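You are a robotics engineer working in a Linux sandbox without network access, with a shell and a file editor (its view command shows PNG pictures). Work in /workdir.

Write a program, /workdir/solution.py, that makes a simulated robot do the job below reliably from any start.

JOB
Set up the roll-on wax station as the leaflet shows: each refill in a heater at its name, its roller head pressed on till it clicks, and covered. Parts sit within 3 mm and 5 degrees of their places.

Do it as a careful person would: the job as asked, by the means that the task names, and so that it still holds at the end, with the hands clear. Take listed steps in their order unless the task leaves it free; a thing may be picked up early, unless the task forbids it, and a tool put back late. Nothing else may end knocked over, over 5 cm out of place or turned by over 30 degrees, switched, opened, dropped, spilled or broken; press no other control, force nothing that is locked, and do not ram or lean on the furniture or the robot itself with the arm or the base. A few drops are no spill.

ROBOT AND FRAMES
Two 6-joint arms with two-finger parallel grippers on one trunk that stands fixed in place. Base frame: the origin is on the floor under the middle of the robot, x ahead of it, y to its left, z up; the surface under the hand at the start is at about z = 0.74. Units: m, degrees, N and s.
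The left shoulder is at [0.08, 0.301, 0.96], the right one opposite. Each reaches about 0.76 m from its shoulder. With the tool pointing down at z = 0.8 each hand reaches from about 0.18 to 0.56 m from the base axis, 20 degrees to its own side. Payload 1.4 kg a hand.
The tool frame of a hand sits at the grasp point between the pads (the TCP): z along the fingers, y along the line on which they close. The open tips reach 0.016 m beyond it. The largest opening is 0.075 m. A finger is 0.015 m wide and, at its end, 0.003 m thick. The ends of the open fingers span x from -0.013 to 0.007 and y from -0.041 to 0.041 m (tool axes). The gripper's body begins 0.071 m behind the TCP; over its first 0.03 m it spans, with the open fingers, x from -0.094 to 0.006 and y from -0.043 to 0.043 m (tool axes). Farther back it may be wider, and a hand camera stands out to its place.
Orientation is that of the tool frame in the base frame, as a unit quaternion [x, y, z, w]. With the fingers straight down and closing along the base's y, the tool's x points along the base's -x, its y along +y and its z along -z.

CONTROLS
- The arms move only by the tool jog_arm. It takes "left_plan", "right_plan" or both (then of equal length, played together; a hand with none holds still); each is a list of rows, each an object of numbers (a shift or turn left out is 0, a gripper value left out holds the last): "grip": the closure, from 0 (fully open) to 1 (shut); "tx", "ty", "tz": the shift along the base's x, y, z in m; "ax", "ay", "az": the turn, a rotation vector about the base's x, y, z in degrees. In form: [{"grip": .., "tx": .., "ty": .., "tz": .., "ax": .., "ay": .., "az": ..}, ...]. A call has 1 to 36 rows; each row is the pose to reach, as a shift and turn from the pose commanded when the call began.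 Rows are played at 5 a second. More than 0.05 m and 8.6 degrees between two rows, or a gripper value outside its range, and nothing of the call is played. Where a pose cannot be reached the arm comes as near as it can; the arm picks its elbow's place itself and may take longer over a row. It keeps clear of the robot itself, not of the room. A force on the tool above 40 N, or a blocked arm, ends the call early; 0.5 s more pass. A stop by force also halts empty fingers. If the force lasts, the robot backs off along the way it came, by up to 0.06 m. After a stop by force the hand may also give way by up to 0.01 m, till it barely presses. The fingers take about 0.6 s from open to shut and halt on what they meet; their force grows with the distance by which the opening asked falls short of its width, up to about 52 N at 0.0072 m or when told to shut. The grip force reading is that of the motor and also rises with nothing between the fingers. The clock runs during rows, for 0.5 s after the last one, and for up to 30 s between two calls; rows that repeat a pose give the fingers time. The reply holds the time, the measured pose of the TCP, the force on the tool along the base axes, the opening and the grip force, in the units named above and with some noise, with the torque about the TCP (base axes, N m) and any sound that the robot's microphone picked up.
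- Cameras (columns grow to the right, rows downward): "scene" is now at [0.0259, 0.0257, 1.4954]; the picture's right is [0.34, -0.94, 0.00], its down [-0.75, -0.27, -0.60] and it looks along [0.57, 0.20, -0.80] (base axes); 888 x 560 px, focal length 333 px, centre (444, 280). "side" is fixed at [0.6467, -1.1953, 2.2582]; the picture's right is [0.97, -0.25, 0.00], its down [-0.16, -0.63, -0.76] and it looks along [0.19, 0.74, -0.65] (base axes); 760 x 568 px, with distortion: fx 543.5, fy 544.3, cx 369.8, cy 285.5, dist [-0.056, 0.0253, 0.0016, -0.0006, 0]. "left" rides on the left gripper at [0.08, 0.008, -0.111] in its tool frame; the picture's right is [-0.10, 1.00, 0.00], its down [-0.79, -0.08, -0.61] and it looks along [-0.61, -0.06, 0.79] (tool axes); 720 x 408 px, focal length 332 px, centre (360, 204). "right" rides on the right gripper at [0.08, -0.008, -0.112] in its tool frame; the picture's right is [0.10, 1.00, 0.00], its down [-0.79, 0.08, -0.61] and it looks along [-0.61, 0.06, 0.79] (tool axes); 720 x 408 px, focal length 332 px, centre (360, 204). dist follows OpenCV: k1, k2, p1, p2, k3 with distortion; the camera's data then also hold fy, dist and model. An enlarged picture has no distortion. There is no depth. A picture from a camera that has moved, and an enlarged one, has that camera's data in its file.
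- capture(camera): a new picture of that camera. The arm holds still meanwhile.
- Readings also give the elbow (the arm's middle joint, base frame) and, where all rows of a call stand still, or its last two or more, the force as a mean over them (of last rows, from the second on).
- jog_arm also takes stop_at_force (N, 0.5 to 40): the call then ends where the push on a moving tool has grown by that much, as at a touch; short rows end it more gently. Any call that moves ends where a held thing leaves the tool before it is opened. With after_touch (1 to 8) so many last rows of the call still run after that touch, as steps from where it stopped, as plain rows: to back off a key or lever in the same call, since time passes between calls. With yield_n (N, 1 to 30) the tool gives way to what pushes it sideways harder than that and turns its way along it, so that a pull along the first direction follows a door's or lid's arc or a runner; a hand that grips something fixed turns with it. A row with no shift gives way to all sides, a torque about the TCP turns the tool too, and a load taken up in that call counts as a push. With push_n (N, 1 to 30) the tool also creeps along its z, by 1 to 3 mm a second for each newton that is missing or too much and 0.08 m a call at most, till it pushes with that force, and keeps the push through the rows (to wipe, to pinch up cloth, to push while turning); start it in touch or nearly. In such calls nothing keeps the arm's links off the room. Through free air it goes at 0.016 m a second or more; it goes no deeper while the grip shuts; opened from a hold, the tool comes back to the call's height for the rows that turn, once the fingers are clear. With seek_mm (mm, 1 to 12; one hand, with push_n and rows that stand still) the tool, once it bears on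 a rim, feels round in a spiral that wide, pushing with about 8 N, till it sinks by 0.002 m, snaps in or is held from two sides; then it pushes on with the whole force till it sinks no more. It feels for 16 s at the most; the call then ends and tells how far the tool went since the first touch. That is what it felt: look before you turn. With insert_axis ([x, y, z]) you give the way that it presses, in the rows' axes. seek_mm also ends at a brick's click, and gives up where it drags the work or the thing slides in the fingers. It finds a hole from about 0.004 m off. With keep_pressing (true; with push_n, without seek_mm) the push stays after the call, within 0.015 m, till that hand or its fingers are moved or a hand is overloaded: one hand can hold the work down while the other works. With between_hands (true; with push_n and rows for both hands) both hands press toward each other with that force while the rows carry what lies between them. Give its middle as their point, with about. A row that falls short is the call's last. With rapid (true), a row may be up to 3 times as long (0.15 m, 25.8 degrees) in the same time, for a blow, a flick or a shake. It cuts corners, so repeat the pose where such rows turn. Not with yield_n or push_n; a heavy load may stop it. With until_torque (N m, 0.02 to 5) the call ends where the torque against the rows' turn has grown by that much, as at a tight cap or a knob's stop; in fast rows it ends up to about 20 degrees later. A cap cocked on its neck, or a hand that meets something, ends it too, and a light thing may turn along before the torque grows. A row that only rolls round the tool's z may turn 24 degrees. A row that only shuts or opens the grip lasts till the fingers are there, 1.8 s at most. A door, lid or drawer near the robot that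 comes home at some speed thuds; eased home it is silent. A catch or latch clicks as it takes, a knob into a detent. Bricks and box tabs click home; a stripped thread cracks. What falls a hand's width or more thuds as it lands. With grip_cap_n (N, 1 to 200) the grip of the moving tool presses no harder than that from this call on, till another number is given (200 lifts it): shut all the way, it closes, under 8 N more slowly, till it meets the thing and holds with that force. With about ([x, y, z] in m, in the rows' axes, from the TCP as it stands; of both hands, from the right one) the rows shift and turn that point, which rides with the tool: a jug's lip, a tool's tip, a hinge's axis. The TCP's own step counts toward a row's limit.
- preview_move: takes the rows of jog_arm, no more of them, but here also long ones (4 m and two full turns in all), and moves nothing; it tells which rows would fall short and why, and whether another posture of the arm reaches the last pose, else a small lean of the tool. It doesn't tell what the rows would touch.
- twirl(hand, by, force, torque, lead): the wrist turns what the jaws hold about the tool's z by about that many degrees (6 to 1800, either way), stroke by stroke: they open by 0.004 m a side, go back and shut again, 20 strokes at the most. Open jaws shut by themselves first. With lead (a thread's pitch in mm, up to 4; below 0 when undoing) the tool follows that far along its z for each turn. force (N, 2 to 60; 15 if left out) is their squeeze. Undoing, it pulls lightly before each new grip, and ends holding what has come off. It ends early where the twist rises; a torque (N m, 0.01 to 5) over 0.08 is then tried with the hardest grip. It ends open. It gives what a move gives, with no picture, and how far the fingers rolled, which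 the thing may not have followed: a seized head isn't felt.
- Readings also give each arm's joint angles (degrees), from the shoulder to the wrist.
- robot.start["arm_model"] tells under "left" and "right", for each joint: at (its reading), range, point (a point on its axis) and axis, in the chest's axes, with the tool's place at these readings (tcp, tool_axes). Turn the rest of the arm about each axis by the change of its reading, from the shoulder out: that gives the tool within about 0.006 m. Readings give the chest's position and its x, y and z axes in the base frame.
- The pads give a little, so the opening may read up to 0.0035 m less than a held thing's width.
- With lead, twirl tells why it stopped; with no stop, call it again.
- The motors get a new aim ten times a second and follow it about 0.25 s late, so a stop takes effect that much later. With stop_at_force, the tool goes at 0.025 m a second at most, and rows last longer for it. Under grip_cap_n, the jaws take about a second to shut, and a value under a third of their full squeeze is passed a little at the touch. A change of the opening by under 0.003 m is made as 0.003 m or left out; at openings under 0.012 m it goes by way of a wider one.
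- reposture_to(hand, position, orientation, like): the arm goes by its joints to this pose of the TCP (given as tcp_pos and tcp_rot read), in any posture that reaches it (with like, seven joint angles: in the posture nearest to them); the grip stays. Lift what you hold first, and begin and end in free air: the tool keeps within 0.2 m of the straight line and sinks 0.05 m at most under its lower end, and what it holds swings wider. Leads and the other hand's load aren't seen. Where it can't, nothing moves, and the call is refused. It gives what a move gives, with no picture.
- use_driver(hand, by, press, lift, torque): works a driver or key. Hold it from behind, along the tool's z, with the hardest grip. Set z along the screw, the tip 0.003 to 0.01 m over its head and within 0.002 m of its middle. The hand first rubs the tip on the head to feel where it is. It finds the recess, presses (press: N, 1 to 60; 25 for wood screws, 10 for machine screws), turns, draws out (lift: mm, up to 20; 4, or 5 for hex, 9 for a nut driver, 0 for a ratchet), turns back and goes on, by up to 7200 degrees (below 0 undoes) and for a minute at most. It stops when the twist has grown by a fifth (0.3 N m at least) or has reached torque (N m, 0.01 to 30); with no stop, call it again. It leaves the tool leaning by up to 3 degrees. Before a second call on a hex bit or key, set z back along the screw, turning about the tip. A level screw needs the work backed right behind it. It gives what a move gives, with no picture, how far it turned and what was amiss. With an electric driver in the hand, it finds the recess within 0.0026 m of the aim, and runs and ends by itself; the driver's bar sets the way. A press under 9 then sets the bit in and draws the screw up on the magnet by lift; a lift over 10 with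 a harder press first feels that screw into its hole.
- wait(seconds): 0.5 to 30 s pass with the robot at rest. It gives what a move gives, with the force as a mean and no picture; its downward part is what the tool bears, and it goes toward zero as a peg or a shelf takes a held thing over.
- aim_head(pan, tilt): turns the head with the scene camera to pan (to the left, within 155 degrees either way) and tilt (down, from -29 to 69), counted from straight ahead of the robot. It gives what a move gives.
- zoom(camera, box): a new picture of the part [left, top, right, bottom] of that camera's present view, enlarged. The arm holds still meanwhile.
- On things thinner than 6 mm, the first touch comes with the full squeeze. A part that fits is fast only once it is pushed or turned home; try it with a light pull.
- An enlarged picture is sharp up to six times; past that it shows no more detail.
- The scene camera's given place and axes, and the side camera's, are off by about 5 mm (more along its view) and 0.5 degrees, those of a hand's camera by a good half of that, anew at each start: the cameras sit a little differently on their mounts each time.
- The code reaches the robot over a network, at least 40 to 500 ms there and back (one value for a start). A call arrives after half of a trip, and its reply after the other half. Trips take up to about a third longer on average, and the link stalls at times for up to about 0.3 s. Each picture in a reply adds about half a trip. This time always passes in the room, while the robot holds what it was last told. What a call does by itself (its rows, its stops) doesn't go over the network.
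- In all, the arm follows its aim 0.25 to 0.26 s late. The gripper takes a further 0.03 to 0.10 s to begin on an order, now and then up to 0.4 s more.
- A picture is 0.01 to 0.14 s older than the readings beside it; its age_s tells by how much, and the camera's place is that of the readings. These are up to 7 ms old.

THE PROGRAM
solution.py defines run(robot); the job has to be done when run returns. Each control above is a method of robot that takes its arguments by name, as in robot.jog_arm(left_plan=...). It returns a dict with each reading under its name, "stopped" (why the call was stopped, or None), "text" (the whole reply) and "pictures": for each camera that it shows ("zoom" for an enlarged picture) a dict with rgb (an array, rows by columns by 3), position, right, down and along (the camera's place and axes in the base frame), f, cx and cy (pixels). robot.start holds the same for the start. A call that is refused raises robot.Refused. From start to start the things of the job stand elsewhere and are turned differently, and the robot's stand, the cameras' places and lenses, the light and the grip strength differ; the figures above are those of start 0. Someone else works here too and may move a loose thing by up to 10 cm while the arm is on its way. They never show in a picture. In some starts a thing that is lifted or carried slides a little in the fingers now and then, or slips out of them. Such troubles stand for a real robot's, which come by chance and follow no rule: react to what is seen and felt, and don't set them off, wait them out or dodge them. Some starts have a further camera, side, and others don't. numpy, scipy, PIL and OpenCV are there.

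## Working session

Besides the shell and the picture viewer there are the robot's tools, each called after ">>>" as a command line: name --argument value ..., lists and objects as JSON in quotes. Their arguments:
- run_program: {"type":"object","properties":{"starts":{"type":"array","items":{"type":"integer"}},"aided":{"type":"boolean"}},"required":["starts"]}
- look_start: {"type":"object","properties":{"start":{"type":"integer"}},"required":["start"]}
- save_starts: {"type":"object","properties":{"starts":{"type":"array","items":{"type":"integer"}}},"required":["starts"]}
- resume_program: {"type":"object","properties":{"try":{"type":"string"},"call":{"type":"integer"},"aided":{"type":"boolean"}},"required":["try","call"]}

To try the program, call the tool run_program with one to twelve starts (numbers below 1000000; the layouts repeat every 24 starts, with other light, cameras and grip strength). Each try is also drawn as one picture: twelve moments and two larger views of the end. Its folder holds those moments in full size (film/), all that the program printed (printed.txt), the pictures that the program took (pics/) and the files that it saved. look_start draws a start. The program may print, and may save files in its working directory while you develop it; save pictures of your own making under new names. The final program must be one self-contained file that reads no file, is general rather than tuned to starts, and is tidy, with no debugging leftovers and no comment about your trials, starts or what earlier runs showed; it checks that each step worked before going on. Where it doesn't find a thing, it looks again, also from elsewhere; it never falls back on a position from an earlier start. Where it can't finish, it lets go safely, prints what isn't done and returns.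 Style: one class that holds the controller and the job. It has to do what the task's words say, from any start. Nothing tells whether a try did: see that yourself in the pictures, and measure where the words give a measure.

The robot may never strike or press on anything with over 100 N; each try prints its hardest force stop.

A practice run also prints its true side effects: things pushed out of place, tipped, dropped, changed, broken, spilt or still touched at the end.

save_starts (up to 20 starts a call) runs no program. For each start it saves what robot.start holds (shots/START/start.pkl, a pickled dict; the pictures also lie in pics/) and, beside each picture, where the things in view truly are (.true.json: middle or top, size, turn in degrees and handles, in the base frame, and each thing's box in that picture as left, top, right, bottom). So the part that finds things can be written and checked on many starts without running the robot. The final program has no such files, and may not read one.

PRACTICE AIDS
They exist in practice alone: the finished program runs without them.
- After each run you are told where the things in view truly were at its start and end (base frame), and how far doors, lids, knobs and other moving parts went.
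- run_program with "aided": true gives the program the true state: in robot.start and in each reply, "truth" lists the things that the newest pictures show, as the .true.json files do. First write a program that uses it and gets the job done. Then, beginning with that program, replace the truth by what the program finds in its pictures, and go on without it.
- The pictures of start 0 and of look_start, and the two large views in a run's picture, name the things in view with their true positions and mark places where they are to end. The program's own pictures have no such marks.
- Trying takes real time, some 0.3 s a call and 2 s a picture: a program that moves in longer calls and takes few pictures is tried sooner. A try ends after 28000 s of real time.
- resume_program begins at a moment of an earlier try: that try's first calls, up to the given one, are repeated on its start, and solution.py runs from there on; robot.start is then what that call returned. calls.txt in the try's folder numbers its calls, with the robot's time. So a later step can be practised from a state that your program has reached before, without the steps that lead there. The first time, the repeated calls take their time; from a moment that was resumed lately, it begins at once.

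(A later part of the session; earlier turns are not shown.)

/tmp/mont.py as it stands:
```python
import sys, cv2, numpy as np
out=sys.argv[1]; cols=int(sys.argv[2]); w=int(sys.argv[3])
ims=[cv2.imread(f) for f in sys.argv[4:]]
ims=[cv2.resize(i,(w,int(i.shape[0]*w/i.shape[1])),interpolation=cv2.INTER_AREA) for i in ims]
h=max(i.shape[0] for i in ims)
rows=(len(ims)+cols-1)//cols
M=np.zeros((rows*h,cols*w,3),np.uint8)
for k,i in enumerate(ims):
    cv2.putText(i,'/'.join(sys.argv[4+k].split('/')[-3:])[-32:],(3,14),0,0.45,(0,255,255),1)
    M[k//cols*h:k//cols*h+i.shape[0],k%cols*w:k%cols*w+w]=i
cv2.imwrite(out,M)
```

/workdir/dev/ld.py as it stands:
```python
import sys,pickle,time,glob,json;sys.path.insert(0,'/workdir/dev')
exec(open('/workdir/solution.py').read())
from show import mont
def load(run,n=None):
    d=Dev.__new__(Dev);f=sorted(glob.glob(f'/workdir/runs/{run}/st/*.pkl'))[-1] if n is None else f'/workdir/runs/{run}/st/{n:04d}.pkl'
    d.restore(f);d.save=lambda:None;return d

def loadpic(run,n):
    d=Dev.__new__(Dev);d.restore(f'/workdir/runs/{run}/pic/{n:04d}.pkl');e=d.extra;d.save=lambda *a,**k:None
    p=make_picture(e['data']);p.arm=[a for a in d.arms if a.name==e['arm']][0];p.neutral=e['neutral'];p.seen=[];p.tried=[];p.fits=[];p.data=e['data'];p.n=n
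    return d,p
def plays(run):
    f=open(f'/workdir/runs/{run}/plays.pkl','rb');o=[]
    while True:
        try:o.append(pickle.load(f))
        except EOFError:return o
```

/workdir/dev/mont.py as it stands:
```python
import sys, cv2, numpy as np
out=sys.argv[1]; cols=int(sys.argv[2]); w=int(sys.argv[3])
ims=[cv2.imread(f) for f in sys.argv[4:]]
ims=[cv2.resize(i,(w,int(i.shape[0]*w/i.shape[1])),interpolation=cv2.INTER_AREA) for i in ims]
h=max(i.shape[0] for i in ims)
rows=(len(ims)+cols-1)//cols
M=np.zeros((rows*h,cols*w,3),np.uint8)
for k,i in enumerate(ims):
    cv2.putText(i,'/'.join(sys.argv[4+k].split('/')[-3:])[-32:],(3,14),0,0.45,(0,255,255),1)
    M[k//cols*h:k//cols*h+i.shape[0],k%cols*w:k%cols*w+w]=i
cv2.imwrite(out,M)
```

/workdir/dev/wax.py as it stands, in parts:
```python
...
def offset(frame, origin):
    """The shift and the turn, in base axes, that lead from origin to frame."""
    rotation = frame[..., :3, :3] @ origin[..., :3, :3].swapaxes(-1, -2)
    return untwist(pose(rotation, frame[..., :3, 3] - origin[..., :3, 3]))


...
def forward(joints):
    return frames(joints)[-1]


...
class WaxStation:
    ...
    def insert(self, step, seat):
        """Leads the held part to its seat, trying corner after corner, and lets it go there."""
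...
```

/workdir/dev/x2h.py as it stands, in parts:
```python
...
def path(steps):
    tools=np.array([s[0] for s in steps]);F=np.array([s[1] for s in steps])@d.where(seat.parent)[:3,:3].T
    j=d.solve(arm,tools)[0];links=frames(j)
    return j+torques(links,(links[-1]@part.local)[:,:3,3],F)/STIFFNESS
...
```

>>> run_program --starts '[0,1,2,3,5]' --aided true

```text
start 0: the program ran to its end; ended at 1336 s after 734 calls; force stops 0; side effects: none; picture: runs/023_start0/film.png
truly, at the start (base frame, m): wax heater dock middle [0.486, 0.042, 0.759], turned -8.0 degrees; heater sleeve middle [0.493, 0.363, 0.798], turned -71.0 degrees; honey wax refill middle [0.501, -0.137, 0.807], turned -88.0 degrees; roller cover middle [0.362, 0.498, 0.76], turned -136.0 degrees; heater sleeve middle [0.39, 0.268, 0.798], turned -162.0 degrees; rose wax refill middle [0.547, -0.212, 0.807], turned -93.0 degrees; roller cover middle [0.36, 0.444, 0.76], turned 39.0 degrees; heater sleeve middle [0.581, 0.348, 0.798], turned 172.0 degrees; aloe wax refill middle [0.491, -0.288, 0.807], turned -84.0 degrees; roller cover middle [0.413, 0.35, 0.76], turned -91.0 degrees; wide roller head middle [0.343, -0.241, 0.751], turned 76.0 degrees; medium roller head middle [0.395, -0.14, 0.759], turned 75.0 degrees; narrow roller head middle [0.451, -0.196, 0.759], turned 83.0 degrees; right wax station board middle [0.492, -0.209, 0.748], turned -93.0 degrees; left wax station board middle [0.475, 0.403, 0.744], turned -80.0 degrees
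truly, at the end (base frame, m): wax heater dock middle [0.484, 0.043, 0.759], turned -8.0 degrees; heater sleeve middle [0.486, 0.048, 0.804], turned -8.0 degrees; honey wax refill middle [0.401, 0.059, 0.825], turned -8.0 degrees; roller cover middle [0.402, 0.059, 0.902], turned 173.0 degrees; heater sleeve middle [0.57, 0.037, 0.804], turned 173.0 degrees; rose wax refill middle [0.486, 0.048, 0.825], turned 172.0 degrees; roller cover middle [0.487, 0.048, 0.902], turned 172.0 degrees; heater sleeve middle [0.401, 0.06, 0.804], turned 172.0 degrees; aloe wax refill middle [0.57, 0.038, 0.825], turned -7.0 degrees; roller cover middle [0.571, 0.039, 0.903], turned 174.0 degrees; wide roller head middle [0.401, 0.059, 0.893], turned 173.0 degrees; medium roller head middle [0.486, 0.048, 0.893], turned -8.0 degrees; narrow roller head middle [0.571, 0.038, 0.894], turned 173.0 degrees; left wax station board middle [0.475, 0.403, 0.744], turned -80.0 degrees; right wax station board middle [0.492, -0.209, 0.748], turned -93.0 degrees
[87 208s] TROUBLE the left arm does not reach
[87 208s] SETBACK the left arm does not reach
[131 285s] STOP stopped in row 5 (left hand): the held thing left the tool; the commanded pose is now the measured one
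[131 285s] SETBACK the sleeve has slipped from the fingers
[225 439s] STOP stopped in row 5 (left hand): the held thing left the tool; the commanded pose is now the measured one
[225 439s] SETBACK the aloe refill has slipped from the fingers
[336 636s] STOP stopped in row 5 (right hand): the held thing left the tool; the commanded pose is now the measured one
[336 636s] SETBACK the rose refill has slipped from the fingers
[705 1284s] TROUBLE the wide head is not where it was
[705 1284s] SETBACK the wide head is not where it was
[734 1335s] end [4, 4, 4] cpu 187.6

start 1: the program ran to its end; ended at 950 s after 449 calls; force stops 0; side effects: none; picture: runs/023_start1/film.png
truly, at the start (base frame, m): wax heater dock middle [0.543, -0.067, 0.759], turned -1.0 degrees; heater sleeve middle [0.465, 0.336, 0.798], turned -57.0 degrees; honey wax refill middle [0.573, -0.293, 0.807], turned -77.0 degrees; roller cover middle [0.407, 0.356, 0.757], turned 77.0 degrees; heater sleeve middle [0.51, 0.22, 0.798], turned 14.0 degrees; rose wax refill middle [0.549, -0.369, 0.807], turned 121.0 degrees; roller cover middle [0.418, 0.238, 0.76], turned 80.0 degrees; heater sleeve middle [0.691, 0.293, 0.769], turned 101.0 degrees; aloe wax refill middle [0.553, -0.456, 0.807], turned -101.0 degrees; roller cover middle [0.415, 0.117, 0.76], turned -29.0 degrees; wide roller head middle [0.442, -0.473, 0.759], turned 30.0 degrees; medium roller head middle [0.455, -0.328, 0.759], turned 51.0 degrees; narrow roller head middle [0.403, -0.41, 0.753], turned -38.0 degrees; left wax station board middle [0.516, 0.211, 0.744], turned -89.0 degrees; right wax station board middle [0.539, -0.388, 0.748], turned -77.0 degrees
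truly, at the end (base frame, m): wax heater dock middle [0.543, -0.067, 0.759], turned -1.0 degrees; heater sleeve middle [0.544, -0.061, 0.804], turned -1.0 degrees; honey wax refill middle [0.458, -0.059, 0.825], turned -1.0 degrees; roller cover middle [0.407, 0.356, 0.757], turned 77.0 degrees; heater sleeve middle [0.628, -0.062, 0.804], turned -1.0 degrees; rose wax refill middle [0.544, -0.06, 0.825], turned 179.0 degrees; roller cover middle [0.418, 0.238, 0.76], turned 80.0 degrees; heater sleeve middle [0.458, -0.059, 0.804], turned -1.0 degrees; aloe wax refill middle [0.629, -0.062, 0.825], turned -1.0 degrees; roller cover middle [0.415, 0.117, 0.76], turned -29.0 degrees; wide roller head middle [0.458, -0.059, 0.893], turned 180.0 degrees; medium roller head middle [0.544, -0.06, 0.893], turned 179.0 degrees; narrow roller head middle [0.629, -0.062, 0.893], turned 180.0 degrees; right wax station board middle [0.539, -0.388, 0.748], turned -77.0 degrees; left wax station board middle [0.516, 0.211, 0.744], turned -89.0 degrees
truly, parts that move: nail bar stool seat turns from 0 (shut) to 360 (open) degrees: 0 at the start, 0 to 0 on the way, 0 at the end
[287 578s] SETBACK the narrow head is not where it was
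[439 880s] SETBACK no grasp brings the cover to its place
[441 889s] SETBACK no grasp brings the cover to its place
[442 897s] SETBACK no grasp brings the cover to its place
[443 906s] SETBACK no grasp brings the cover to its place
[444 914s] SETBACK no grasp brings the cover to its place
[445 922s] SETBACK no grasp brings the cover to its place
[446 930s] SETBACK no grasp brings the cover to its place
[447 938s] SETBACK no grasp brings the cover to its place
Stopped, since no grasp brings the cover to its place.
Not done at the honey bay: cover.
Not done at the rose bay: cover.
Not done at the aloe bay: cover.
[449 950s] end [3, 3, 3] cpu 184.3

start 2: the program ran to its end; ended at 1216 s after 627 calls; force stops 0; side effects: none; picture: runs/023_start2/film.png
truly, at the start (base frame, m): wax heater dock middle [0.456, 0.041, 0.759], turned 42.0 degrees; heater sleeve middle [0.389, 0.237, 0.798], turned -24.0 degrees; honey wax refill middle [0.566, -0.245, 0.807], turned 81.0 degrees; roller cover middle [0.513, 0.43, 0.76], turned -30.0 degrees; heater sleeve middle [0.288, 0.374, 0.757], turned 116.0 degrees; rose wax refill middle [0.525, -0.319, 0.807], turned -99.0 degrees; roller cover middle [0.393, 0.322, 0.76], turned 127.0 degrees; heater sleeve middle [0.522, 0.237, 0.798], turned -29.0 degrees; aloe wax refill middle [0.468, -0.363, 0.807], turned 165.0 degrees; roller cover middle [0.451, 0.237, 0.76], turned -84.0 degrees; wide roller head middle [0.362, -0.366, 0.759], turned 53.0 degrees; medium roller head middle [0.448, -0.245, 0.759], turned -179.0 degrees; narrow roller head middle [0.347, -0.292, 0.757], turned 172.0 degrees; left wax station board middle [0.491, 0.327, 0.744], turned -84.0 degrees; right wax station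 board middle [0.471, -0.311, 0.748], turned -99.0 degrees
truly, at the end (base frame, m): wax heater dock middle [0.457, 0.041, 0.759], turned 42.0 degrees; heater sleeve middle [0.516, 0.103, 0.804], turned 42.0 degrees; honey wax refill middle [0.388, -0.011, 0.825], turned 42.0 degrees; roller cover middle [0.517, 0.103, 0.903], turned -139.0 degrees; heater sleeve middle [0.389, -0.011, 0.804], turned 42.0 degrees; rose wax refill middle [0.453, 0.047, 0.825], turned 41.0 degrees; roller cover middle [0.388, -0.011, 0.902], turned 43.0 degrees; heater sleeve middle [0.452, 0.046, 0.804], turned 41.0 degrees; aloe wax refill middle [0.517, 0.103, 0.825], turned -138.0 degrees; roller cover middle [0.452, 0.047, 0.902], turned -139.0 degrees; wide roller head middle [0.389, -0.011, 0.893], turned -137.0 degrees; medium roller head middle [0.453, 0.047, 0.893], turned 41.0 degrees; narrow roller head middle [0.517, 0.103, 0.894], turned 42.0 degrees; right wax station board middle [0.471, -0.311, 0.748], turned -99.0 degrees; left wax station board middle [0.491, 0.327, 0.744], turned -84.0 degrees
[337 652s] SETBACK the medium head is not where it was
[543 1040s] TROUBLE the left arm finds no free way
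[543 1040s] SETBACK the left arm finds no free way
[627 1216s] end [4, 4, 4] cpu 186.9

start 3: the program ran to its end; ended at 859 s after 501 calls; force stops 0; side effects: none; picture: runs/023_start3/film.png
truly, at the start (base frame, m): wax heater dock middle [0.535, -0.019, 0.759], turned -155.0 degrees; heater sleeve middle [0.628, 0.374, 0.798], turned -54.0 degrees; honey wax refill middle [0.584, -0.233, 0.807], turned -94.0 degrees; roller cover middle [0.455, 0.42, 0.76], turned -126.0 degrees; heater sleeve middle [0.334, 0.305, 0.757], turned 96.0 degrees; rose wax refill middle [0.578, -0.318, 0.807], turned -94.0 degrees; roller cover middle [0.51, 0.283, 0.76], turned -175.0 degrees; heater sleeve middle [0.53, 0.344, 0.798], turned 80.0 degrees; aloe wax refill middle [0.526, -0.355, 0.807], turned -123.0 degrees; roller cover middle [0.45, 0.191, 0.76], turned 10.0 degrees; wide roller head middle [0.394, -0.382, 0.753], turned -100.0 degrees; medium roller head middle [0.479, -0.226, 0.763], turned -94.0 degrees; narrow roller head middle [0.433, -0.283, 0.759], turned 87.0 degrees; right wax station board middle [0.523, -0.314, 0.748], turned -94.0 degrees
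truly, at the end (base frame, m): wax heater dock middle [0.535, -0.018, 0.759], turned -155.0 degrees; heater sleeve middle [0.536, -0.023, 0.804], turned -155.0 degrees; honey wax refill middle [0.614, 0.013, 0.825], turned -156.0 degrees; roller cover middle [0.455, 0.42, 0.76], turned -126.0 degrees; heater sleeve middle [0.46, -0.059, 0.804], turned 25.0 degrees; rose wax refill middle [0.536, -0.024, 0.825], turned -155.0 degrees; roller cover middle [0.51, 0.283, 0.76], turned -175.0 degrees; heater sleeve middle [0.615, 0.013, 0.804], turned 25.0 degrees; aloe wax refill middle [0.46, -0.059, 0.825], turned -155.0 degrees; roller cover middle [0.415, 0.104, 0.752], turned -48.0 degrees; wide roller head middle [0.614, 0.013, 0.893], turned 24.0 degrees; medium roller head middle [0.536, -0.024, 0.893], turned -154.0 degrees; narrow roller head middle [0.46, -0.059, 0.893], turned -155.0 degrees; right wax station board middle [0.523, -0.314, 0.748], turned -94.0 degrees; left wax station board middle [0.53, 0.289, 0.744], turned -88.0 degrees
truly, parts that move: nail bar stool seat turns from 0 (shut) to 360 (open) degrees: 0 at the start, 0 to 0 on the way, 0 at the end
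[481 774s] TROUBLE the left arm does not reach
[481 774s] SETBACK the left arm does not reach
[492 800s] SETBACK no grasp brings the cover to its place
[494 810s] SETBACK no grasp brings the cover to its place
[495 817s] SETBACK no grasp brings the cover to its place
[496 825s] SETBACK no grasp brings the cover to its place
[497 833s] SETBACK no grasp brings the cover to its place
[498 841s] SETBACK no grasp brings the cover to its place
[499 848s] SETBACK no grasp brings the cover to its place
Stopped, since no grasp brings the cover to its place.
Not done at the honey bay: cover.
Not done at the rose bay: cover.
Not done at the aloe bay: cover.
[501 859s] end [3, 3, 3] cpu 192.4

start 5: the program ran to its end; ended at 1024 s after 589 calls; force stops 0; side effects: none; picture: runs/023_start5/film.png
truly, at the start (base frame, m): wax heater dock middle [0.551, -0.092, 0.759], turned -150.0 degrees; heater sleeve middle [0.507, 0.356, 0.798], turned -10.0 degrees; honey wax refill middle [0.609, -0.293, 0.807], turned -89.0 degrees; roller cover middle [0.561, 0.292, 0.76], turned 100.0 degrees; heater sleeve middle [0.581, 0.145, 0.798], turned 104.0 degrees; rose wax refill middle [0.565, -0.349, 0.807], turned 11.0 degrees; roller cover middle [0.492, 0.253, 0.76], turned -8.0 degrees; heater sleeve middle [0.504, 0.111, 0.798], turned 142.0 degrees; aloe wax refill middle [0.611, -0.463, 0.807], turned -89.0 degrees; roller cover middle [0.455, 0.204, 0.757], turned 168.0 degrees; wide roller head middle [0.552, -0.435, 0.759], turned 126.0 degrees; medium roller head middle [0.504, -0.295, 0.763], turned -89.0 degrees; narrow roller head middle [0.458, -0.344, 0.759], turned 101.0 degrees; right wax station board middle [0.555, -0.379, 0.748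], turned -89.0 degrees; left wax station board middle [0.584, 0.221, 0.744], turned -92.0 degrees
truly, at the end (base frame, m): wax heater dock middle [0.551, -0.091, 0.759], turned -150.0 degrees; heater sleeve middle [0.627, -0.053, 0.804], turned 30.0 degrees; honey wax refill middle [0.628, -0.052, 0.825], turned -150.0 degrees; roller cover middle [0.498, 0.232, 0.76], turned 1.0 degrees; heater sleeve middle [0.481, -0.139, 0.804], turned 30.0 degrees; rose wax refill middle [0.554, -0.097, 0.825], turned 30.0 degrees; roller cover middle [0.457, 0.044, 0.752], turned -150.0 degrees; heater sleeve middle [0.554, -0.097, 0.804], turned 30.0 degrees; aloe wax refill middle [0.481, -0.139, 0.825], turned -150.0 degrees; roller cover middle [0.577, 0.118, 0.76], turned 1.0 degrees; wide roller head middle [0.628, -0.052, 0.893], turned -150.0 degrees; medium roller head middle [0.554, -0.097, 0.894], turned -150.0 degrees; narrow roller head middle [0.481, -0.139, 0.893], turned -149.0 degrees; right wax station board middle [0.555, -0.379, 0.748], turned -89.0 degrees
truly, parts that move: pink mailer right front ear turns from 90 (shut) to 0 (open) degrees: -0 at the start, -0 to -0 on the way, -0 at the end; pink mailer front wall turns from 90 (shut) to 0 (open) degrees: 0 at the start, 0 to 0 on the way, 0 at the end
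[312 514s] TROUBLE there is no room to lead the wide head in
[312 514s] SETBACK there is no room to lead the wide head in
[507 840s] TROUBLE there is no room to lead the cover in
[507 840s] SETBACK there is no room to lead the cover in
[529 877s] TROUBLE the right arm finds no free way
[529 877s] SETBACK the right arm finds no free way
[554 927s] TROUBLE there is no room to lead the cover in
[554 927s] SETBACK there is no room to lead the cover in
[582 985s] SETBACK no grasp brings the cover to its place
[584 994s] SETBACK no grasp brings the cover to its place
[585 1001s] SETBACK no grasp brings the cover to its place
[586 1007s] SETBACK no grasp brings the cover to its place
[587 1014s] SETBACK no grasp brings the cover to its place
Stopped, since no grasp brings the cover to its place.
Not done at the honey bay: cover.
Not done at the rose bay: cover.
Not done at the aloe bay: cover.
[589 1024s] end [3, 3, 3] cpu 208.8
```

View /workdir/runs/023_start0/film.png

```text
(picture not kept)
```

```bash
cd /workdir; cp -r src dev/bak/ctx6a; grep -v "      pic" runs/023_start0/log.txt | grep -v "adopt?" | tail -112 | cut -c1-170
```

```text
[313 598s]    down [0.2 0.4 8.9] [0.4 0.  0. ] lag [ 0.3 -1.1  1.  -1.2 -0.9  0.5] T[0.565, 0.039, 0.835] y-8 t3
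[316 602s]    sits? [ 5.  -0.6 -0.9] [ 2.7 -3.4] T[0.571, 0.036, 0.825] y-8 t0
[322 611s]    sits? [ 1.5 -2.8 -2.3] [ 0.1 -0.2] T[0.571, 0.036, 0.825] y-8 t0
[322 611s]    sits? [ 1.5 -2.8 -2.3] [ 0.1 -0.2] T[0.571, 0.036, 0.825] y-8 t0
[322 611s] plan rose refill [ 56. -21.  75.] up 1.0 right FINAL cost 1.5 w25 tilt pick 45 put 46
[335 634s] grasp [-0.3 -0.7  1. ] [-0.2  0.  -0.1] 24.6
[336 636s] STOP stopped in row 5 (right hand): the held thing left the tool; the commanded pose is now the measured one
[336 636s] SETBACK the rose refill has slipped from the fingers
[341 643s] plan rose refill [ 56. -22.  75.] up 1.0 right FINAL cost 1.5 w25 tilt pick 43 put 45
[352 660s] grasp [-0.   1.2 -0.7] [-0.2  0.1  0. ] 24.6
[357 669s]    hover [  3.3   1.7 117. ] [ 0.4 -1.5 -0.3] lag [ 0.1  0.9 -1.7 -0.1 -1.  -0.4] T[0.483, 0.048, 0.941] y173 t2
[362 675s]    ready [1.6 inf inf 0.1] [5.  8.9] [ -1.9  -2.3 101.6] [-8.9  5.  -0.1] lag [-0.2 -1.4  0.1 -1.6 -0.9  0.2] T[0.482, 0.041, 0.925] y173 t10
[363 681s]    blind [ 5.8  1.5 63.3] [ 0.4 -1.7 -0.3] lag [-0.1  0.7 -1.3  1.1  0.3  0.4] T[0.482, 0.048, 0.888] y173 t0
[365 681s]    straight [-0.6  2.2 62.1] [-0.2 -1.6 -1. ] lag [-0.1  0.8 -1.4  1.3  0.3  0.4] T[0.482, 0.048, 0.888] y173 t0
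[366 685s]    down [0.8 1.5 4.5] [-0.4 -0.4 -0.4] lag [ 0.4  1.2 -0.5  0.2 -0.7  0.8] T[0.483, 0.048, 0.831] y173 t1
[369 688s]    sits? [-1.4 -0.4 -0.1] [-2.  -0.1] T[0.486, 0.049, 0.825] y173 t0
[369 688s] plan honey refill [ 51. -14.  75.] up 1.0 right FINAL cost 0.7 w49 tilt pick 25 put 25
[380 704s] grasp [0.1 0.3 0.7] [0.1 0.  0.1] 48.7
[385 710s]    hover [ -2.   -5.5 116.5] [-1.6  0.8 -0.7] lag [ 0.1 -0.3  0.5 -0.9  0.4  0.2] T[0.398, 0.055, 0.942] y-8 t2
[392 718s]    ready [inf 1.5 0.  inf] [-5.  -8.9] [-0.  -1.9 99. ] [ 8.2 -4.6 -0.3] lag [ 0.3 -1.5  0.  -1.5 -0.6  0.2] T[0.393, 0.054, 0.924] y-8 t9
[393 725s]    blind [ 0.5 -4.6 67. ] [-1.4  0.7 -0.3] lag [-0.1  0.3 -0.6  0.4 -0.1  0.3] T[0.399, 0.062, 0.892] y-7 t2
[395 725s]    straight [ 0.1  0.  66.8] [-2.2 -0.2 -0.3] lag [-0.1  0.3 -0.6  0.4 -0.3  0.2] T[0.4, 0.062, 0.892] y-7 t2
[396 729s]    down [0.1 0.7 3.9] [0.  0.  0.1] lag [-0.2 -1.2  0.1  0.1  0.3  0.4] T[0.399, 0.059, 0.829] y-7 t0
[399 732s]    sits? [ 0.1 -0.6  0.8] [0.  0.4] T[0.401, 0.059, 0.825] y-7 t0
[399 732s] plan narrow head [ 45. -20.  76.] up -0.3 right stage [ 42. -29.  76.] cost 4.3 w49 tilt pick 2 put 2
[408 750s] grasp [-3.2  2.2 -3.3] [-0.3 -0.6 -0. ] 48.7
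[419 769s] plan narrow head [ 42. -29.  76.] up -0.3 right FINAL cost 2.8 w49 tilt pick -43 put 65
[427 783s] grasp [ 0.2  0.6 -0.6] [-0.2 -0.2  0.5] 48.4
[432 793s]    hover [ 0.9  0.6 39.4] [ 2.  -0.6 -0.8] lag [ 0.1  0.5  0.6 -1.   0.6  0.8] T[0.57, 0.035, 0.932] y171 t1
[436 798s]    ready [0.1 inf 1.6 0.1] [  5.  -10.8] [ 2.7 -2.3 18. ] [11.5  4.9  0.3] lag [-0.2 -1.2  0.8 -0.9 -0.4 -0.5] T[0.568, 0.042, 0.911] y172 t10
[438 807s]    blind [ 3.3 -2.6  4.1] [-0.9 -0.2  1. ] lag [ 0.1  0.   0.   1.2 -1.6 -0.2] T[0.569, 0.037, 0.897] y172 t4
[440 807s]    straight [ 0.6 -0.5  4.6] [-1.5 -0.1  0.7] lag [ 0.2 -0.   0.   1.3 -1.8 -0.1] T[0.569, 0.037, 0.897] y172 t4
[443 812s]    sits? [0.2 0.3 3.8] [-0.2  2. ] T[0.569, 0.037, 0.897] y172 t4
[443 812s] pressing left 0.9 28.0 39.7 -20.0
[452 829s]    ready [-8.2 -1.  -3.4]
[454 832s]    push 4 [-5.   1.1  1.2] [-0.4  1.6  3.4  1.6  0.7 -0.2] T[0.571, 0.037, 0.897] y172 t4
[455 834s]    push 8 [-6.2 -0.   3.8] [-0.5  2.7  4.5  3.9  1.7 -0.3] T[0.571, 0.036, 0.896] y172 t9
[456 836s]    push 12 [-6.4 -1.4  4.5] [-0.4  3.8  6.2  5.2  2.1 -0.5] T[0.571, 0.035, 0.896] y172 t10
[457 837s]    push 16 [-5.   5.8 17.8] [-0.5  4.6  5.1 10.1  1.2 -0.5] T[0.56, 0.041, 0.896] y173 t3
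[458 839s] TEXT ['heard: snap'] {'heard': 'snap'}
[458 839s]    push 20 [-9.9  7.8 25.1] [-0.5  4.9  7.  13.1  0.9 -0.6] T[0.568, 0.04, 0.894] y173 t4
[459 841s]    push 0 [-6.4  4.2  7.6] [-0.5 -2.5  1.2  0.3 -0.   0.6] T[0.569, 0.039, 0.894] y173 t3
[460 842s] plan medium head [ 39. -14.  76.] up -0.3 right stage [ 44. -12.  76.] cost 3.9 w49 tilt pick 2 put 2
[469 862s] grasp [-1.6  1.8 -4.3] [-0.3 -0.4 -0.2] 48.4
[480 884s] plan medium head [ 44. -12.  76.] up -0.3 left FINAL cost 2.4 w49 tilt pick 54 put -55
[495 912s] grasp [-3.4 -1.5  0.3] [ 0.3 -0.7  0.1] 48.7
[500 922s]    hover [ 1.6  3.5 43. ] [ 4.9  0.6 -0.6] lag [-0.2 -0.   2.1 -2.1 -0.   1.2] T[0.488, 0.05, 0.935] y-8 t2
[505 928s]    ready [0.2 0.1 1.6 0.2] [  5.  -10.8] [ 2.9 -3.  17.5] [10.8  5.7  0.7] lag [-0.8 -2.2  1.8 -1.4  1.   1. ] T[0.489, 0.043, 0.909] y-6 t11
[507 937s]    blind [0.8 0.5 5.8] [-2.3  0.5 -0.3] lag [-0.5 -1.4  1.5 -2.4  3.5  1.2] T[0.486, 0.049, 0.897] y-8 t4
[509 937s]    straight [-0.4  0.5  5.9] [-3.9  0.9 -0.7] lag [-0.5 -1.4  1.4 -2.4  3.5  1.2] T[0.486, 0.049, 0.897] y-8 t4
[517 947s]    ready [0.2 1.6 1.6 0.2] [ -5.  -10.8] [-2.4 -1.9 19.8] [10.7 -4.7 -0.5] lag [-0.6 -2.3  2.3 -2.2  1.   1.3] T[0.482, 0.045, 0.912] y-8 t10
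[519 956s]    blind [-0.1  0.8  5.2] [-2.2  1.  -0.4] lag [-0.5 -1.6  1.9 -3.3  3.4  1.5] T[0.486, 0.05, 0.897] y-8 t5
[521 956s]    straight [-0.3  0.7  4.1] [-1.8  0.8 -0.7] lag [-0.5 -1.6  1.9 -3.4  3.4  1.5] T[0.486, 0.05, 0.896] y-8 t5
[524 961s]    sits? [-0.7  0.4  4.1] [0.9 2. ] T[0.484, 0.051, 0.897] y-8 t5
[524 961s] pressing left 0.3 28.0 20.6 -5.0
[528 970s]    ready [-3.6  0.  -6.7]
[530 973s]    push 4 [-3.5  0.8 -0.1] [-0.3  1.1  3.9 -1.   0.6  0.2] T[0.485, 0.05, 0.896] y-8 t4
[531 975s]    push 8 [-4.2  0.1  0.8] [-0.3  2.3  4.5 -0.4  1.  -0.1] T[0.485, 0.049, 0.896] y-7 t3
[532 977s]    push 12 [-4.8 -1.1  1.3] [-0.2  3.8  4.7  0.6  1.5 -0.4] T[0.486, 0.048, 0.895] y-7 t5
[533 979s]    push 16 [-5.1 -2.1  1.1] [-0.2  5.2  5.2  1.2  1.8 -0.4] T[0.486, 0.048, 0.895] y-7 t5
[534 980s] TEXT ['heard: snap'] {'heard': 'snap'}
[534 980s]    push 20 [-2.9 -1.3  2.3] [-0.2  6.1  6.1  0.9  2.5 -0.4] T[0.485, 0.048, 0.893] y-7 t1
[535 982s]    push 0 [-4.3 -1.   3.1] [-0.4 -2.4  2.  -1.3  0.6  0.6] T[0.485, 0.048, 0.893] y-7 t1
[536 984s] plan wide head [ 34. -24.  76.] up -0.3 right stage [42. 21. 75.] cost 2.4 w49 tilt pick -33 put 47
[545 1004s] grasp [ 2.1  0.4 -0.4] [ 0.1 -0.  -0.2] 48.4
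[560 1044s] plan wide head [42. 21. 74.] up 1.0 left FINAL cost 0.4 w25 tilt pick 5 put 5
[571 1063s] grasp [-0.9 -0.  -2.5] [-0.4 -0.4  0.4] 24.4
[576 1069s]    hover [-2. -3. 38.] [-0.5  0.3 -0.2] lag [-0.7 -2.7  3.  -2.2  0.4  0.8] T[0.404, 0.061, 0.928] y173 t2
[581 1076s]    ready [0.2 0.2 1.6 inf] [  5.  -10.8] [ 2.3 -4.4 18.5] [10.9  4.3  0.6] lag [-0.4 -1.8  1.7 -1.3 -0.2  0.5] T[0.399, 0.066, 0.911] y174 t13
[583 1085s]    blind [ 0.1 -2.5  4.4] [ 0.3 -0.9  0.1] lag [-0.5 -1.1  1.7 -2.   0.4  0.5] T[0.401, 0.061, 0.896] y173 t2
[585 1085s]    straight [-0.1 -1.7  3.6] [ 0.7 -1.8 -0.4] lag [-0.5 -1.2  2.  -2.2  0.2  0.5] T[0.401, 0.061, 0.897] y173 t2
[588 1089s]    sits? [0.3 0.1 4.3] [-1.1 -0.1] T[0.401, 0.061, 0.897] y173 t2
[588 1089s] pressing left 0.1 28.0 11.2 -5.0
[596 1098s]    ready [ 0.5  2.4 -3.7]
[598 1101s]    push 4 [-0.1  1.9 -1.7] [-0.4  1.3  2.9 -3.3  0.9  0.6] T[0.402, 0.059, 0.896] y173 t3
[599 1102s]    push 8 [-0.4  1.2 -1.5] [-0.5  2.3  3.5 -4.   1.5  0.5] T[0.402, 0.059, 0.896] y173 t6
[600 1104s]    push 12 [-0.9  0.  -1.4] [-0.5  3.3  4.2 -4.7  2.1  0.4] T[0.402, 0.058, 0.895] y173 t7
[601 1106s] TEXT ['heard: snap'] {'heard': 'snap'}
[601 1106s]    push 16 [ 1.6 -0.7  0. ] [-0.4  4.6  3.9 -5.2  2.6  0.4] T[0.401, 0.058, 0.893] y173 t5
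[602 1108s]    push 0 [-0.4  0.6 -2.2] [-0.5 -1.8  1.5 -1.5  0.6  0.6] T[0.401, 0.059, 0.894] y173 t4
[603 1109s] plan cover [43. 35. 75.] up 1.0 left FINAL cost 1.5 w25 tilt pick 41 put 38
[614 1126s] grasp [-0.1  1.  -3.4] [ 0.1 -0.1  0. ] 24.6
[619 1134s]    hover [-8.  -4.1 41.4] [ 0.3 -2.8 -0.5] lag [-0.6 -2.   5.1 -3.1 -0.2 -0.1] T[0.582, 0.042, 0.942] y173 t4
[626 1141s]    ready [1.9 0.4 0.4 inf] [5.  9.9] [ 1.8  0.9 23.9] [-10.    4.8  -0.2] lag [-0.5 -2.9  2.8 -2.1  0.6  0.3] T[0.568, 0.037, 0.926] y173 t10
[629 1155s]    blind [-5.2 -0.3  0.3] [ 0.4  0.1 -0.2] lag [-0.5 -1.4  2.   0.   0.7  0.5] T[0.575, 0.039, 0.903] y173 t4
[631 1155s]    straight [-1.1 -0.8 -0.3] [ 0.4  1.3 -0.2] lag [-0.5 -1.4  2.1 -0.1  0.5  0.4] T[0.575, 0.039, 0.903] y173 t4
[634 1160s]    sits? [-0.2 -0.1  0.7] [-0.  -0.2] T[0.572, 0.039, 0.903] y174 t2
[634 1160s] plan cover [38. 45. 75.] up 1.0 left FINAL cost 0.8 w49 tilt pick -20 put -19
[643 1176s] grasp [-0.6  1.  -0.7] [-0.4 -0.3 -0.3] 48.7
[648 1185s]    hover [ 5.6  4.5 33.1] [1.7 0.8 0.4] lag [-0.8 -0.1  1.6 -1.1 -0.   1. ] T[0.491, 0.052, 0.934] y173 t4
[652 1190s]    ready [inf 1.7 inf 0.2] [-5.  -9.9] [-1.8 -1.9 24. ] [10.  -4.5 -0.3] lag [-0.8  0.3  0.5 -0.3  0.9  0.7] T[0.487, 0.043, 0.924] y172 t12
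[655 1204s]    blind [0.9 0.8 4.8] [-1.3  0.6 -0.2] lag [-0.7 -1.4  2.3 -2.4  1.9  1. ] T[0.492, 0.048, 0.904] y172 t1
[657 1204s]    straight [0.3 0.6 2. ] [-0.2 -1.7 -0. ] lag [-0.7 -1.4  2.3 -2.6  1.8  0.9] T[0.492, 0.048, 0.904] y172 t1
[660 1209s]    sits? [-3.9  1.5 -0.9] [-2.3  0.3] T[0.487, 0.048, 0.902] y172 t0
[660 1209s] plan cover [38. 50. 75.] up 1.0 left FINAL cost 0.5 w25 tilt pick 10 put 11
[671 1227s] grasp [-4.2 -1.2 -5.3] [ 0.3 -1.3  0.2] 24.4
[676 1234s]    hover [-1.8 -2.8 49.9] [-0.4 -1.7 -0.3] lag [-0.7 -0.4  2.1 -1.3  0.3  0.7] T[0.403, 0.058, 0.952] y173 t5
[683 1242s]    ready [0.8 2.3 0.8 inf] [-5.  -9.9] [-1.9 -4.7 25. ] [ 9.9 -5.4 -0. ] lag [-0.9 -2.3  2.5 -1.9  0.4  0.9] T[0.405, 0.063, 0.928] y173 t8
[686 1257s]    blind [-5.5 -4.4 12.9] [0.2 1.1 0.1] lag [-0.8  0.1  1.8 -1.2  0.   0.7] T[0.407, 0.062, 0.917] y173 t9
[688 1257s]    straight [-2.6 -3.5 15.8] [ 0.  -1.5 -3.7] lag [-0.8  0.1  1.8 -1.2 -0.   0.7] T[0.407, 0.062, 0.917] y173 t9
[696 1266s]    ready [2.3 2.3 0.8 inf] [5.  9.9] [ 0.2  1.5 24.6] [-10.2   4.4  -0.5] lag [-0.8 -0.   0.9 -0.5  0.5  0.8] T[0.399, 0.057, 0.926] y174 t11
[699 1280s]    blind [-11.1  -1.2  13.8] [1.  2.1 0.4] lag [-1.   0.   2.  -0.1 -0.3  0.6] T[0.411, 0.06, 0.915] y174 t5
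[701 1280s]    straight [-2.9 -2.7 12.8] [ 0.5 -1.2  1.2] lag [-0.9 -0.   2.1 -0.2 -0.5  0.5] T[0.411, 0.06, 0.915] y174 t5
[705 1284s] TROUBLE the wide head is not where it was
[705 1284s] SETBACK the wide head is not where it was
[709 1289s] plan cover [39. 14. 94.] up 1.0 left FINAL cost 1.5 w25 tilt pick 25 put 10
[712 1293s]    hover [-4.5 -5.7 48.7] [-0.1  8.9 -0.1] lag [-0.7  0.1  0.2 -0.   0.3  0.9] T[0.403, 0.065, 0.945] y172 t6
[716 1299s]    ready [4.  inf 2.5 inf] [5.  9.9] [ 1.4  2.4 21.2] [-10.2   4.3  -0.4] lag [-0.9 -1.9  1.8 -0.9  0.8  0.9] T[0.398, 0.056, 0.923] y172 t9
[719 1313s]    blind [-2.6 -2.5  0.4] [ 0.1 -0.5  0.1] lag [-0.8 -1.1  1.  -1.2  0.5  0.7] T[0.403, 0.062, 0.903] y173 t2
[721 1313s]    straight [-2.  -2.3  1. ] [ 0.4 -0.3  0.1] lag [-0.7 -1.1  1.1 -1.3  0.4  0.6] T[0.403, 0.062, 0.903] y173 t2
[724 1318s]    sits? [-1.6  0.1  0.3] [-0.8  1.3] T[0.402, 0.059, 0.902] y173 t0
[734 1335s] end [4, 4, 4] cpu 187.6
```

```bash
cd /workdir && L(){ grep -v "      pic" runs/$1/log.txt | grep -v "adopt?" | cut -c1-175; }; L 023_start3 | tail -14 | head -8; echo; L 023_start5 | awk -F'[[ ]' '$2>=490' | head -22; echo;  L 023_start0 | awk -F'[[ ]' '$2>=60 && $2<=90'; echo; L 023_start5 | awk -F'[[ ]' '$2>=296 && $2<=335'
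cat > /tmp/t5.py <<'EOF'
import sys;sys.path.insert(0,'/workdir/dev')
from ld import *
P=plays(sys.argv[1])
for arm in ('left','right'):
    seg=[]
    for p in P+[None]:
        if p is None or (p['arm']==arm and p['stopped']):
            if seg: s=np.array(seg);print(arm,'until',p and p['n'],len(s),'mean',s.mean(0),'sd',s.std(0))
            seg=[]
        elif p['arm']==arm and ('travel' in p['who'] or 'go_above' in p['who'] or 'aim' in p['who']):
            o=offset(forward(p['path'][-1]),forward(p['q']));seg.append(np.r_[o[:3]*1000,np.degrees(o[3:])])
EOF
OMP_NUM_THREADS=1 python3 /tmp/t5.py 023_start0;OMP_NUM_THREADS=1 python3 /tmp/t5.py 023_start2
```

```text
[476 760s]    ready [inf inf inf 1.8] [-5.   9.9] [-3.   1.6 25.2] [-10.2  -5.    0.3] lag [ 0.3 -1.2  0.3 -0.6 -0.7  0.3] T[0.609, 0.014, 0.927] y27 t12
[479 774s]    blind [ 0.2 -4.2 17.7] [-1.6 -1.  -0.5] lag [-0.1  1.   0.8  0.9  0.6  0.4] T[0.617, 0.01, 0.92] y26 t3
[481 774s]    straight [ 1.3 -1.9 18.6] [-8.7 -1.5  2.6] lag [-0.1  0.8  0.9  0.7  0.7  0.5] T[0.617, 0.01, 0.919] y26 t3
[481 774s] TROUBLE the left arm does not reach
[481 774s] SETBACK the left arm does not reach
[482 776s] plan cover [61.  1. 96.] up 1.0 left stage [42. 11. 75.] cost 4.8 w49 tilt pick 54 put -40
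[492 800s] SETBACK no grasp brings the cover to its place
[494 810s] SETBACK no grasp brings the cover to its place

[492 813s] plan cover [44.  4. 74.] up 1.0 right FINAL cost 1.6 w25 tilt pick 39 put 40
[502 834s] grasp [1.  1.3 0.5] [-0.1 -0.  -0.1] 24.8
[507 840s]    hover [ 0.7  1.2 38.5] [ 0.2 -9.   0.5] lag [-0.4  0.7 -0.3  0.5  0.3  0.4] T[0.626, -0.051, 0.936] y-150 t2
[507 840s] TROUBLE there is no room to lead the cover in
[507 840s] SETBACK there is no room to lead the cover in
[508 842s] plan cover [61. -5. 93.] up 1.0 right stage [ 45. -35.  76.] cost 4.8 w25 tilt pick 39 put 2
[517 861s] plan cover [ 46. -35.  75.] up 1.0 right FINAL cost 2.6 w25 tilt pick 43 put 40
[527 876s] grasp [ 1.4 -0.3  1.3] [ 0.2  0.3 -0. ] 24.8
[529 877s] TROUBLE the right arm finds no free way
[529 877s] SETBACK the right arm finds no free way
[530 880s] plan cover [ 47. -35.  85.] up 1.0 right stage [44.  4. 75.] cost 8.5 w25 tilt pick 43 put 21
[540 906s] plan cover [44. 20. 75.] up 1.0 left FINAL cost 3.6 w49 tilt pick 52 put 56
[549 921s] grasp [-0.   0.3 -2.3] [-0.3  0.3 -0.1] 48.8
[554 927s]    hover [-3.4  6.4 44.6] [-10.1  -0.5   0.7] lag [-0.3  0.   1.2 -0.6  0.5  0.1] T[0.624, -0.052, 0.945] y-150 t0
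[554 927s] TROUBLE there is no room to lead the cover in
[554 927s] SETBACK there is no room to lead the cover in
[554 927s] plan cover [61. -5. 94.] up 1.0 left stage [56. 11. 76.] cost 8.1 w49 tilt pick 53 put -40
[564 952s] plan cover [54. 29. 76.] up 0.0 left stage [49. 24. 76.] cost 7.7 w49 tilt pick 11 put 10
[571 966s] grasp [-2.5 -0.2 -2.9] [-0.  -0.7  0.1] 48.5
[582 985s] SETBACK no grasp brings the cover to its place
[584 994s] SETBACK no grasp brings the cover to its place
[585 1001s] SETBACK no grasp brings the cover to its place

[63 173s] survey: missing [] cpu 52.7
[63 173s] plan sleeve [40. 27. 75.] up 1.0 left FINAL cost 0.8 w35 tilt pick 30 put 30
[72 189s] grasp [0.2 0.  0.9] [-0.2  0.3  0.2] 34.8
[77 194s]    hover [ 3.8  5.1 40.7] [ 0.3  2.9 -0.5] lag [-0.3  0.2 -0.6 -0.2 -0.3 -0.2] T[0.576, 0.037, 0.845] y172 t3
[84 202s]    ready [0.3 1.5 inf 0. ] [-5.  -7.9] [ 2.4  3.5 37.5] [ 7.9 -4.9 -0.4] lag [-0.3 -1.2 -1.3  1.   0.7  0.4] T[0.569, 0.033, 0.838] y171 t10
[85 208s]    blind [-3.6 -0.7  3. ] [ 0.1  0.9 -0. ] lag [ 0.3  0.8 -0.8  1.2  0.2 -0.5] T[0.571, 0.035, 0.804] y172 t1
[87 208s]    straight [1.6 1.1 6.9] [ 0.8 -4.7 -0.5] lag [ 0.3  0.7 -0.6  1.   0.2 -0.4] T[0.571, 0.035, 0.804] y172 t1
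[87 208s] TROUBLE the left arm does not reach
[87 208s] SETBACK the left arm does not reach
[88 211s] plan sleeve [58.  4. 80.] up 1.0 left stage [48. 47. 75.] cost 2.5 w35 tilt pick 29 put 25

[300 494s] plan wide head [ 53. -47.  75.] up 1.0 right FINAL cost 1.5 w25 tilt pick 40 put 40
[307 508s] grasp [-1.4  0.8  1. ] [ 0.  -0.4 -0. ] 24.4
[312 514s]    hover [ 3.5  1.1 35.1] [ 0.6 -4.  -0.5] lag [ 0.   0.9 -1.3  0.9  0.9  0.6] T[0.629, -0.053, 0.932] y-148 t11
[312 514s] TROUBLE there is no room to lead the wide head in
[312 514s] SETBACK there is no room to lead the wide head in
[313 517s] plan wide head [61. -6. 96.] up 1.0 right stage [43.  4. 75.] cost 5.5 w25 tilt pick 51 put 27
[323 542s] plan wide head [44.  4. 74.] up 1.0 right FINAL cost 2.5 w25 tilt pick 40 put 40
[331 564s] grasp [ 0.3 -0.1 -0.4] [ 0.3 -0.1  0. ] 24.4
left until 131 23 mean [ 0.6 -0.6  1.  -0.1 -0.3 -0. ] sd [1.6 1.6 2.8 0.5 0.6 0.5]
left until 225 8 mean [-0.3  0.2 -1.2 -0.2 -0.2 -0.1] sd [1.5 1.2 3.  0.3 0.5 0.2]
left until None 38 mean [-2.3 -2.  -0.6 -0.1 -0.2 -0. ] sd [2.5 2.3 4.9 0.6 0.8 0.4]
right until 336 16 mean [-0.3  1.  -0.7  0.1 -0.3 -0. ] sd [1.4 2.5 2.2 0.7 0.7 0.5]
right until None 18 mean [ 0.1  1.  -0.6  0.2 -0.2  0.1] sd [2.2 2.1 5.  0.5 0.7 0.5]
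left until None 49 mean [-0.1 -0.9 -0.7  0.  -0.  -0.1] sd [1.9 1.6 3.7 0.5 0.6 0.4]
right until None 46 mean [-0.2  0.  -0.1 -0.  -0.2 -0. ] sd [1.3 1.8 4.5 0.7 0.8 0.4]
```

```bash
cd /workdir && awk '/^\[502 /,/^\[508 /' runs/023_start5/log.txt | cut -c1-330; awk '/^\[549 /,/^\[554 /' runs/023_start5/log.txt | cut -c1-330;  awk '/^\[307 /,/^\[312 /' runs/023_start5/log.txt | cut -c1-330; python3 dev/mont.py /tmp/m.jpg 2 720 runs/023_start5/ov/{0504,0506,0507,0551,0553,0554}.jpg
```

```text
[502 834s] grasp [1.  1.3 0.5] [-0.1 -0.  -0.1] 24.8
      pic 499 right: +boar 0.73/0.31/1.6; cove 0.76/1.00/2.2; +cove 0.83/1.00/0.6; cove 0.52/0.32/0.6; +cove 0.88/1.00/2.3
      pic 504 right: +boar 0.75/0.49/1.8; boar 0.78/0.49/1.7; +dock 0.84/0.32/2.9; +slee 0.87/0.37/1.4; +slee 0.93/0.63/2.0; +cove 0.88/1.00/1.8; cove 0.58/1.00/1.4; cove 0.65/1.00/1.3; +cove 0.85/0.67/0.6; cove 0.79/0.66/1.3
      pic 506 left: +medi 0.92/0.90/1.0; +wide 0.84/0.91/0.6; wide 0.78/0.97/1.7; cove 0.72/0.78/2.9; +cove 0.76/0.78/0.9
[507 840s]    hover [ 0.7  1.2 38.5] [ 0.2 -9.   0.5] lag [-0.4  0.7 -0.3  0.5  0.3  0.4] T[0.626, -0.051, 0.936] y-150 t2
[507 840s] TROUBLE there is no room to lead the cover in
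[507 840s] SETBACK there is no room to lead the cover in
      pic 507 right: +boar 0.95/0.38/1.3; +wide 0.82/0.88/4.2; wide 0.83/0.86/0.9; +cove 0.90/0.26/1.7; cove 0.73/0.68/1.7; +cove 0.81/0.67/1.1
[508 842s] plan cover [61. -5. 93.] up 1.0 right stage [ 45. -35.  76.] cost 4.8 w25 tilt pick 39 put 2
[549 921s] grasp [-0.   0.3 -2.3] [-0.3  0.3 -0.1] 48.8
      pic 547 left: +dock 0.87/0.67/1.4; +slee 0.91/0.76/3.3; +wide 0.90/0.64/1.2; +cove 0.88/1.00/1.6
      pic 551 left: +dock 0.85/0.52/1.3; dock 0.88/0.50/1.5; +slee 0.89/0.77/1.2; +slee 0.91/0.77/1.5; medi 0.77/0.51/0.4; +medi 0.84/0.51/0.7; +wide 0.90/0.73/1.7; +cove 0.89/0.83/0.6; cove 0.88/0.81/0.5; +cove 0.87/1.00/2.0
      pic 553 right: wide 0.71/0.84/2.2; wide 0.70/0.84/0.8; cove 0.80/0.49/3.1; +cove 0.79/0.49/1.0
[554 927s]    hover [-3.4  6.4 44.6] [-10.1  -0.5   0.7] lag [-0.3  0.   1.2 -0.6  0.5  0.1] T[0.624, -0.052, 0.945] y-150 t0
[307 508s] grasp [-1.4  0.8  1. ] [ 0.  -0.4 -0. ] 24.4
      pic 306 right: +wide 0.94/1.00/1.7
      pic 309 right: wide 0.95/0.86/1.4; +wide 0.94/0.86/2.4
      pic 311 left: +rose 0.91/0.53/1.3; +hone 0.90/0.51/1.2; wide 0.67/0.33/4.0
[312 514s]    hover [ 3.5  1.1 35.1] [ 0.6 -4.  -0.5] lag [ 0.   0.9 -1.3  0.9  0.9  0.6] T[0.629, -0.053, 0.932] y-148 t11
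```

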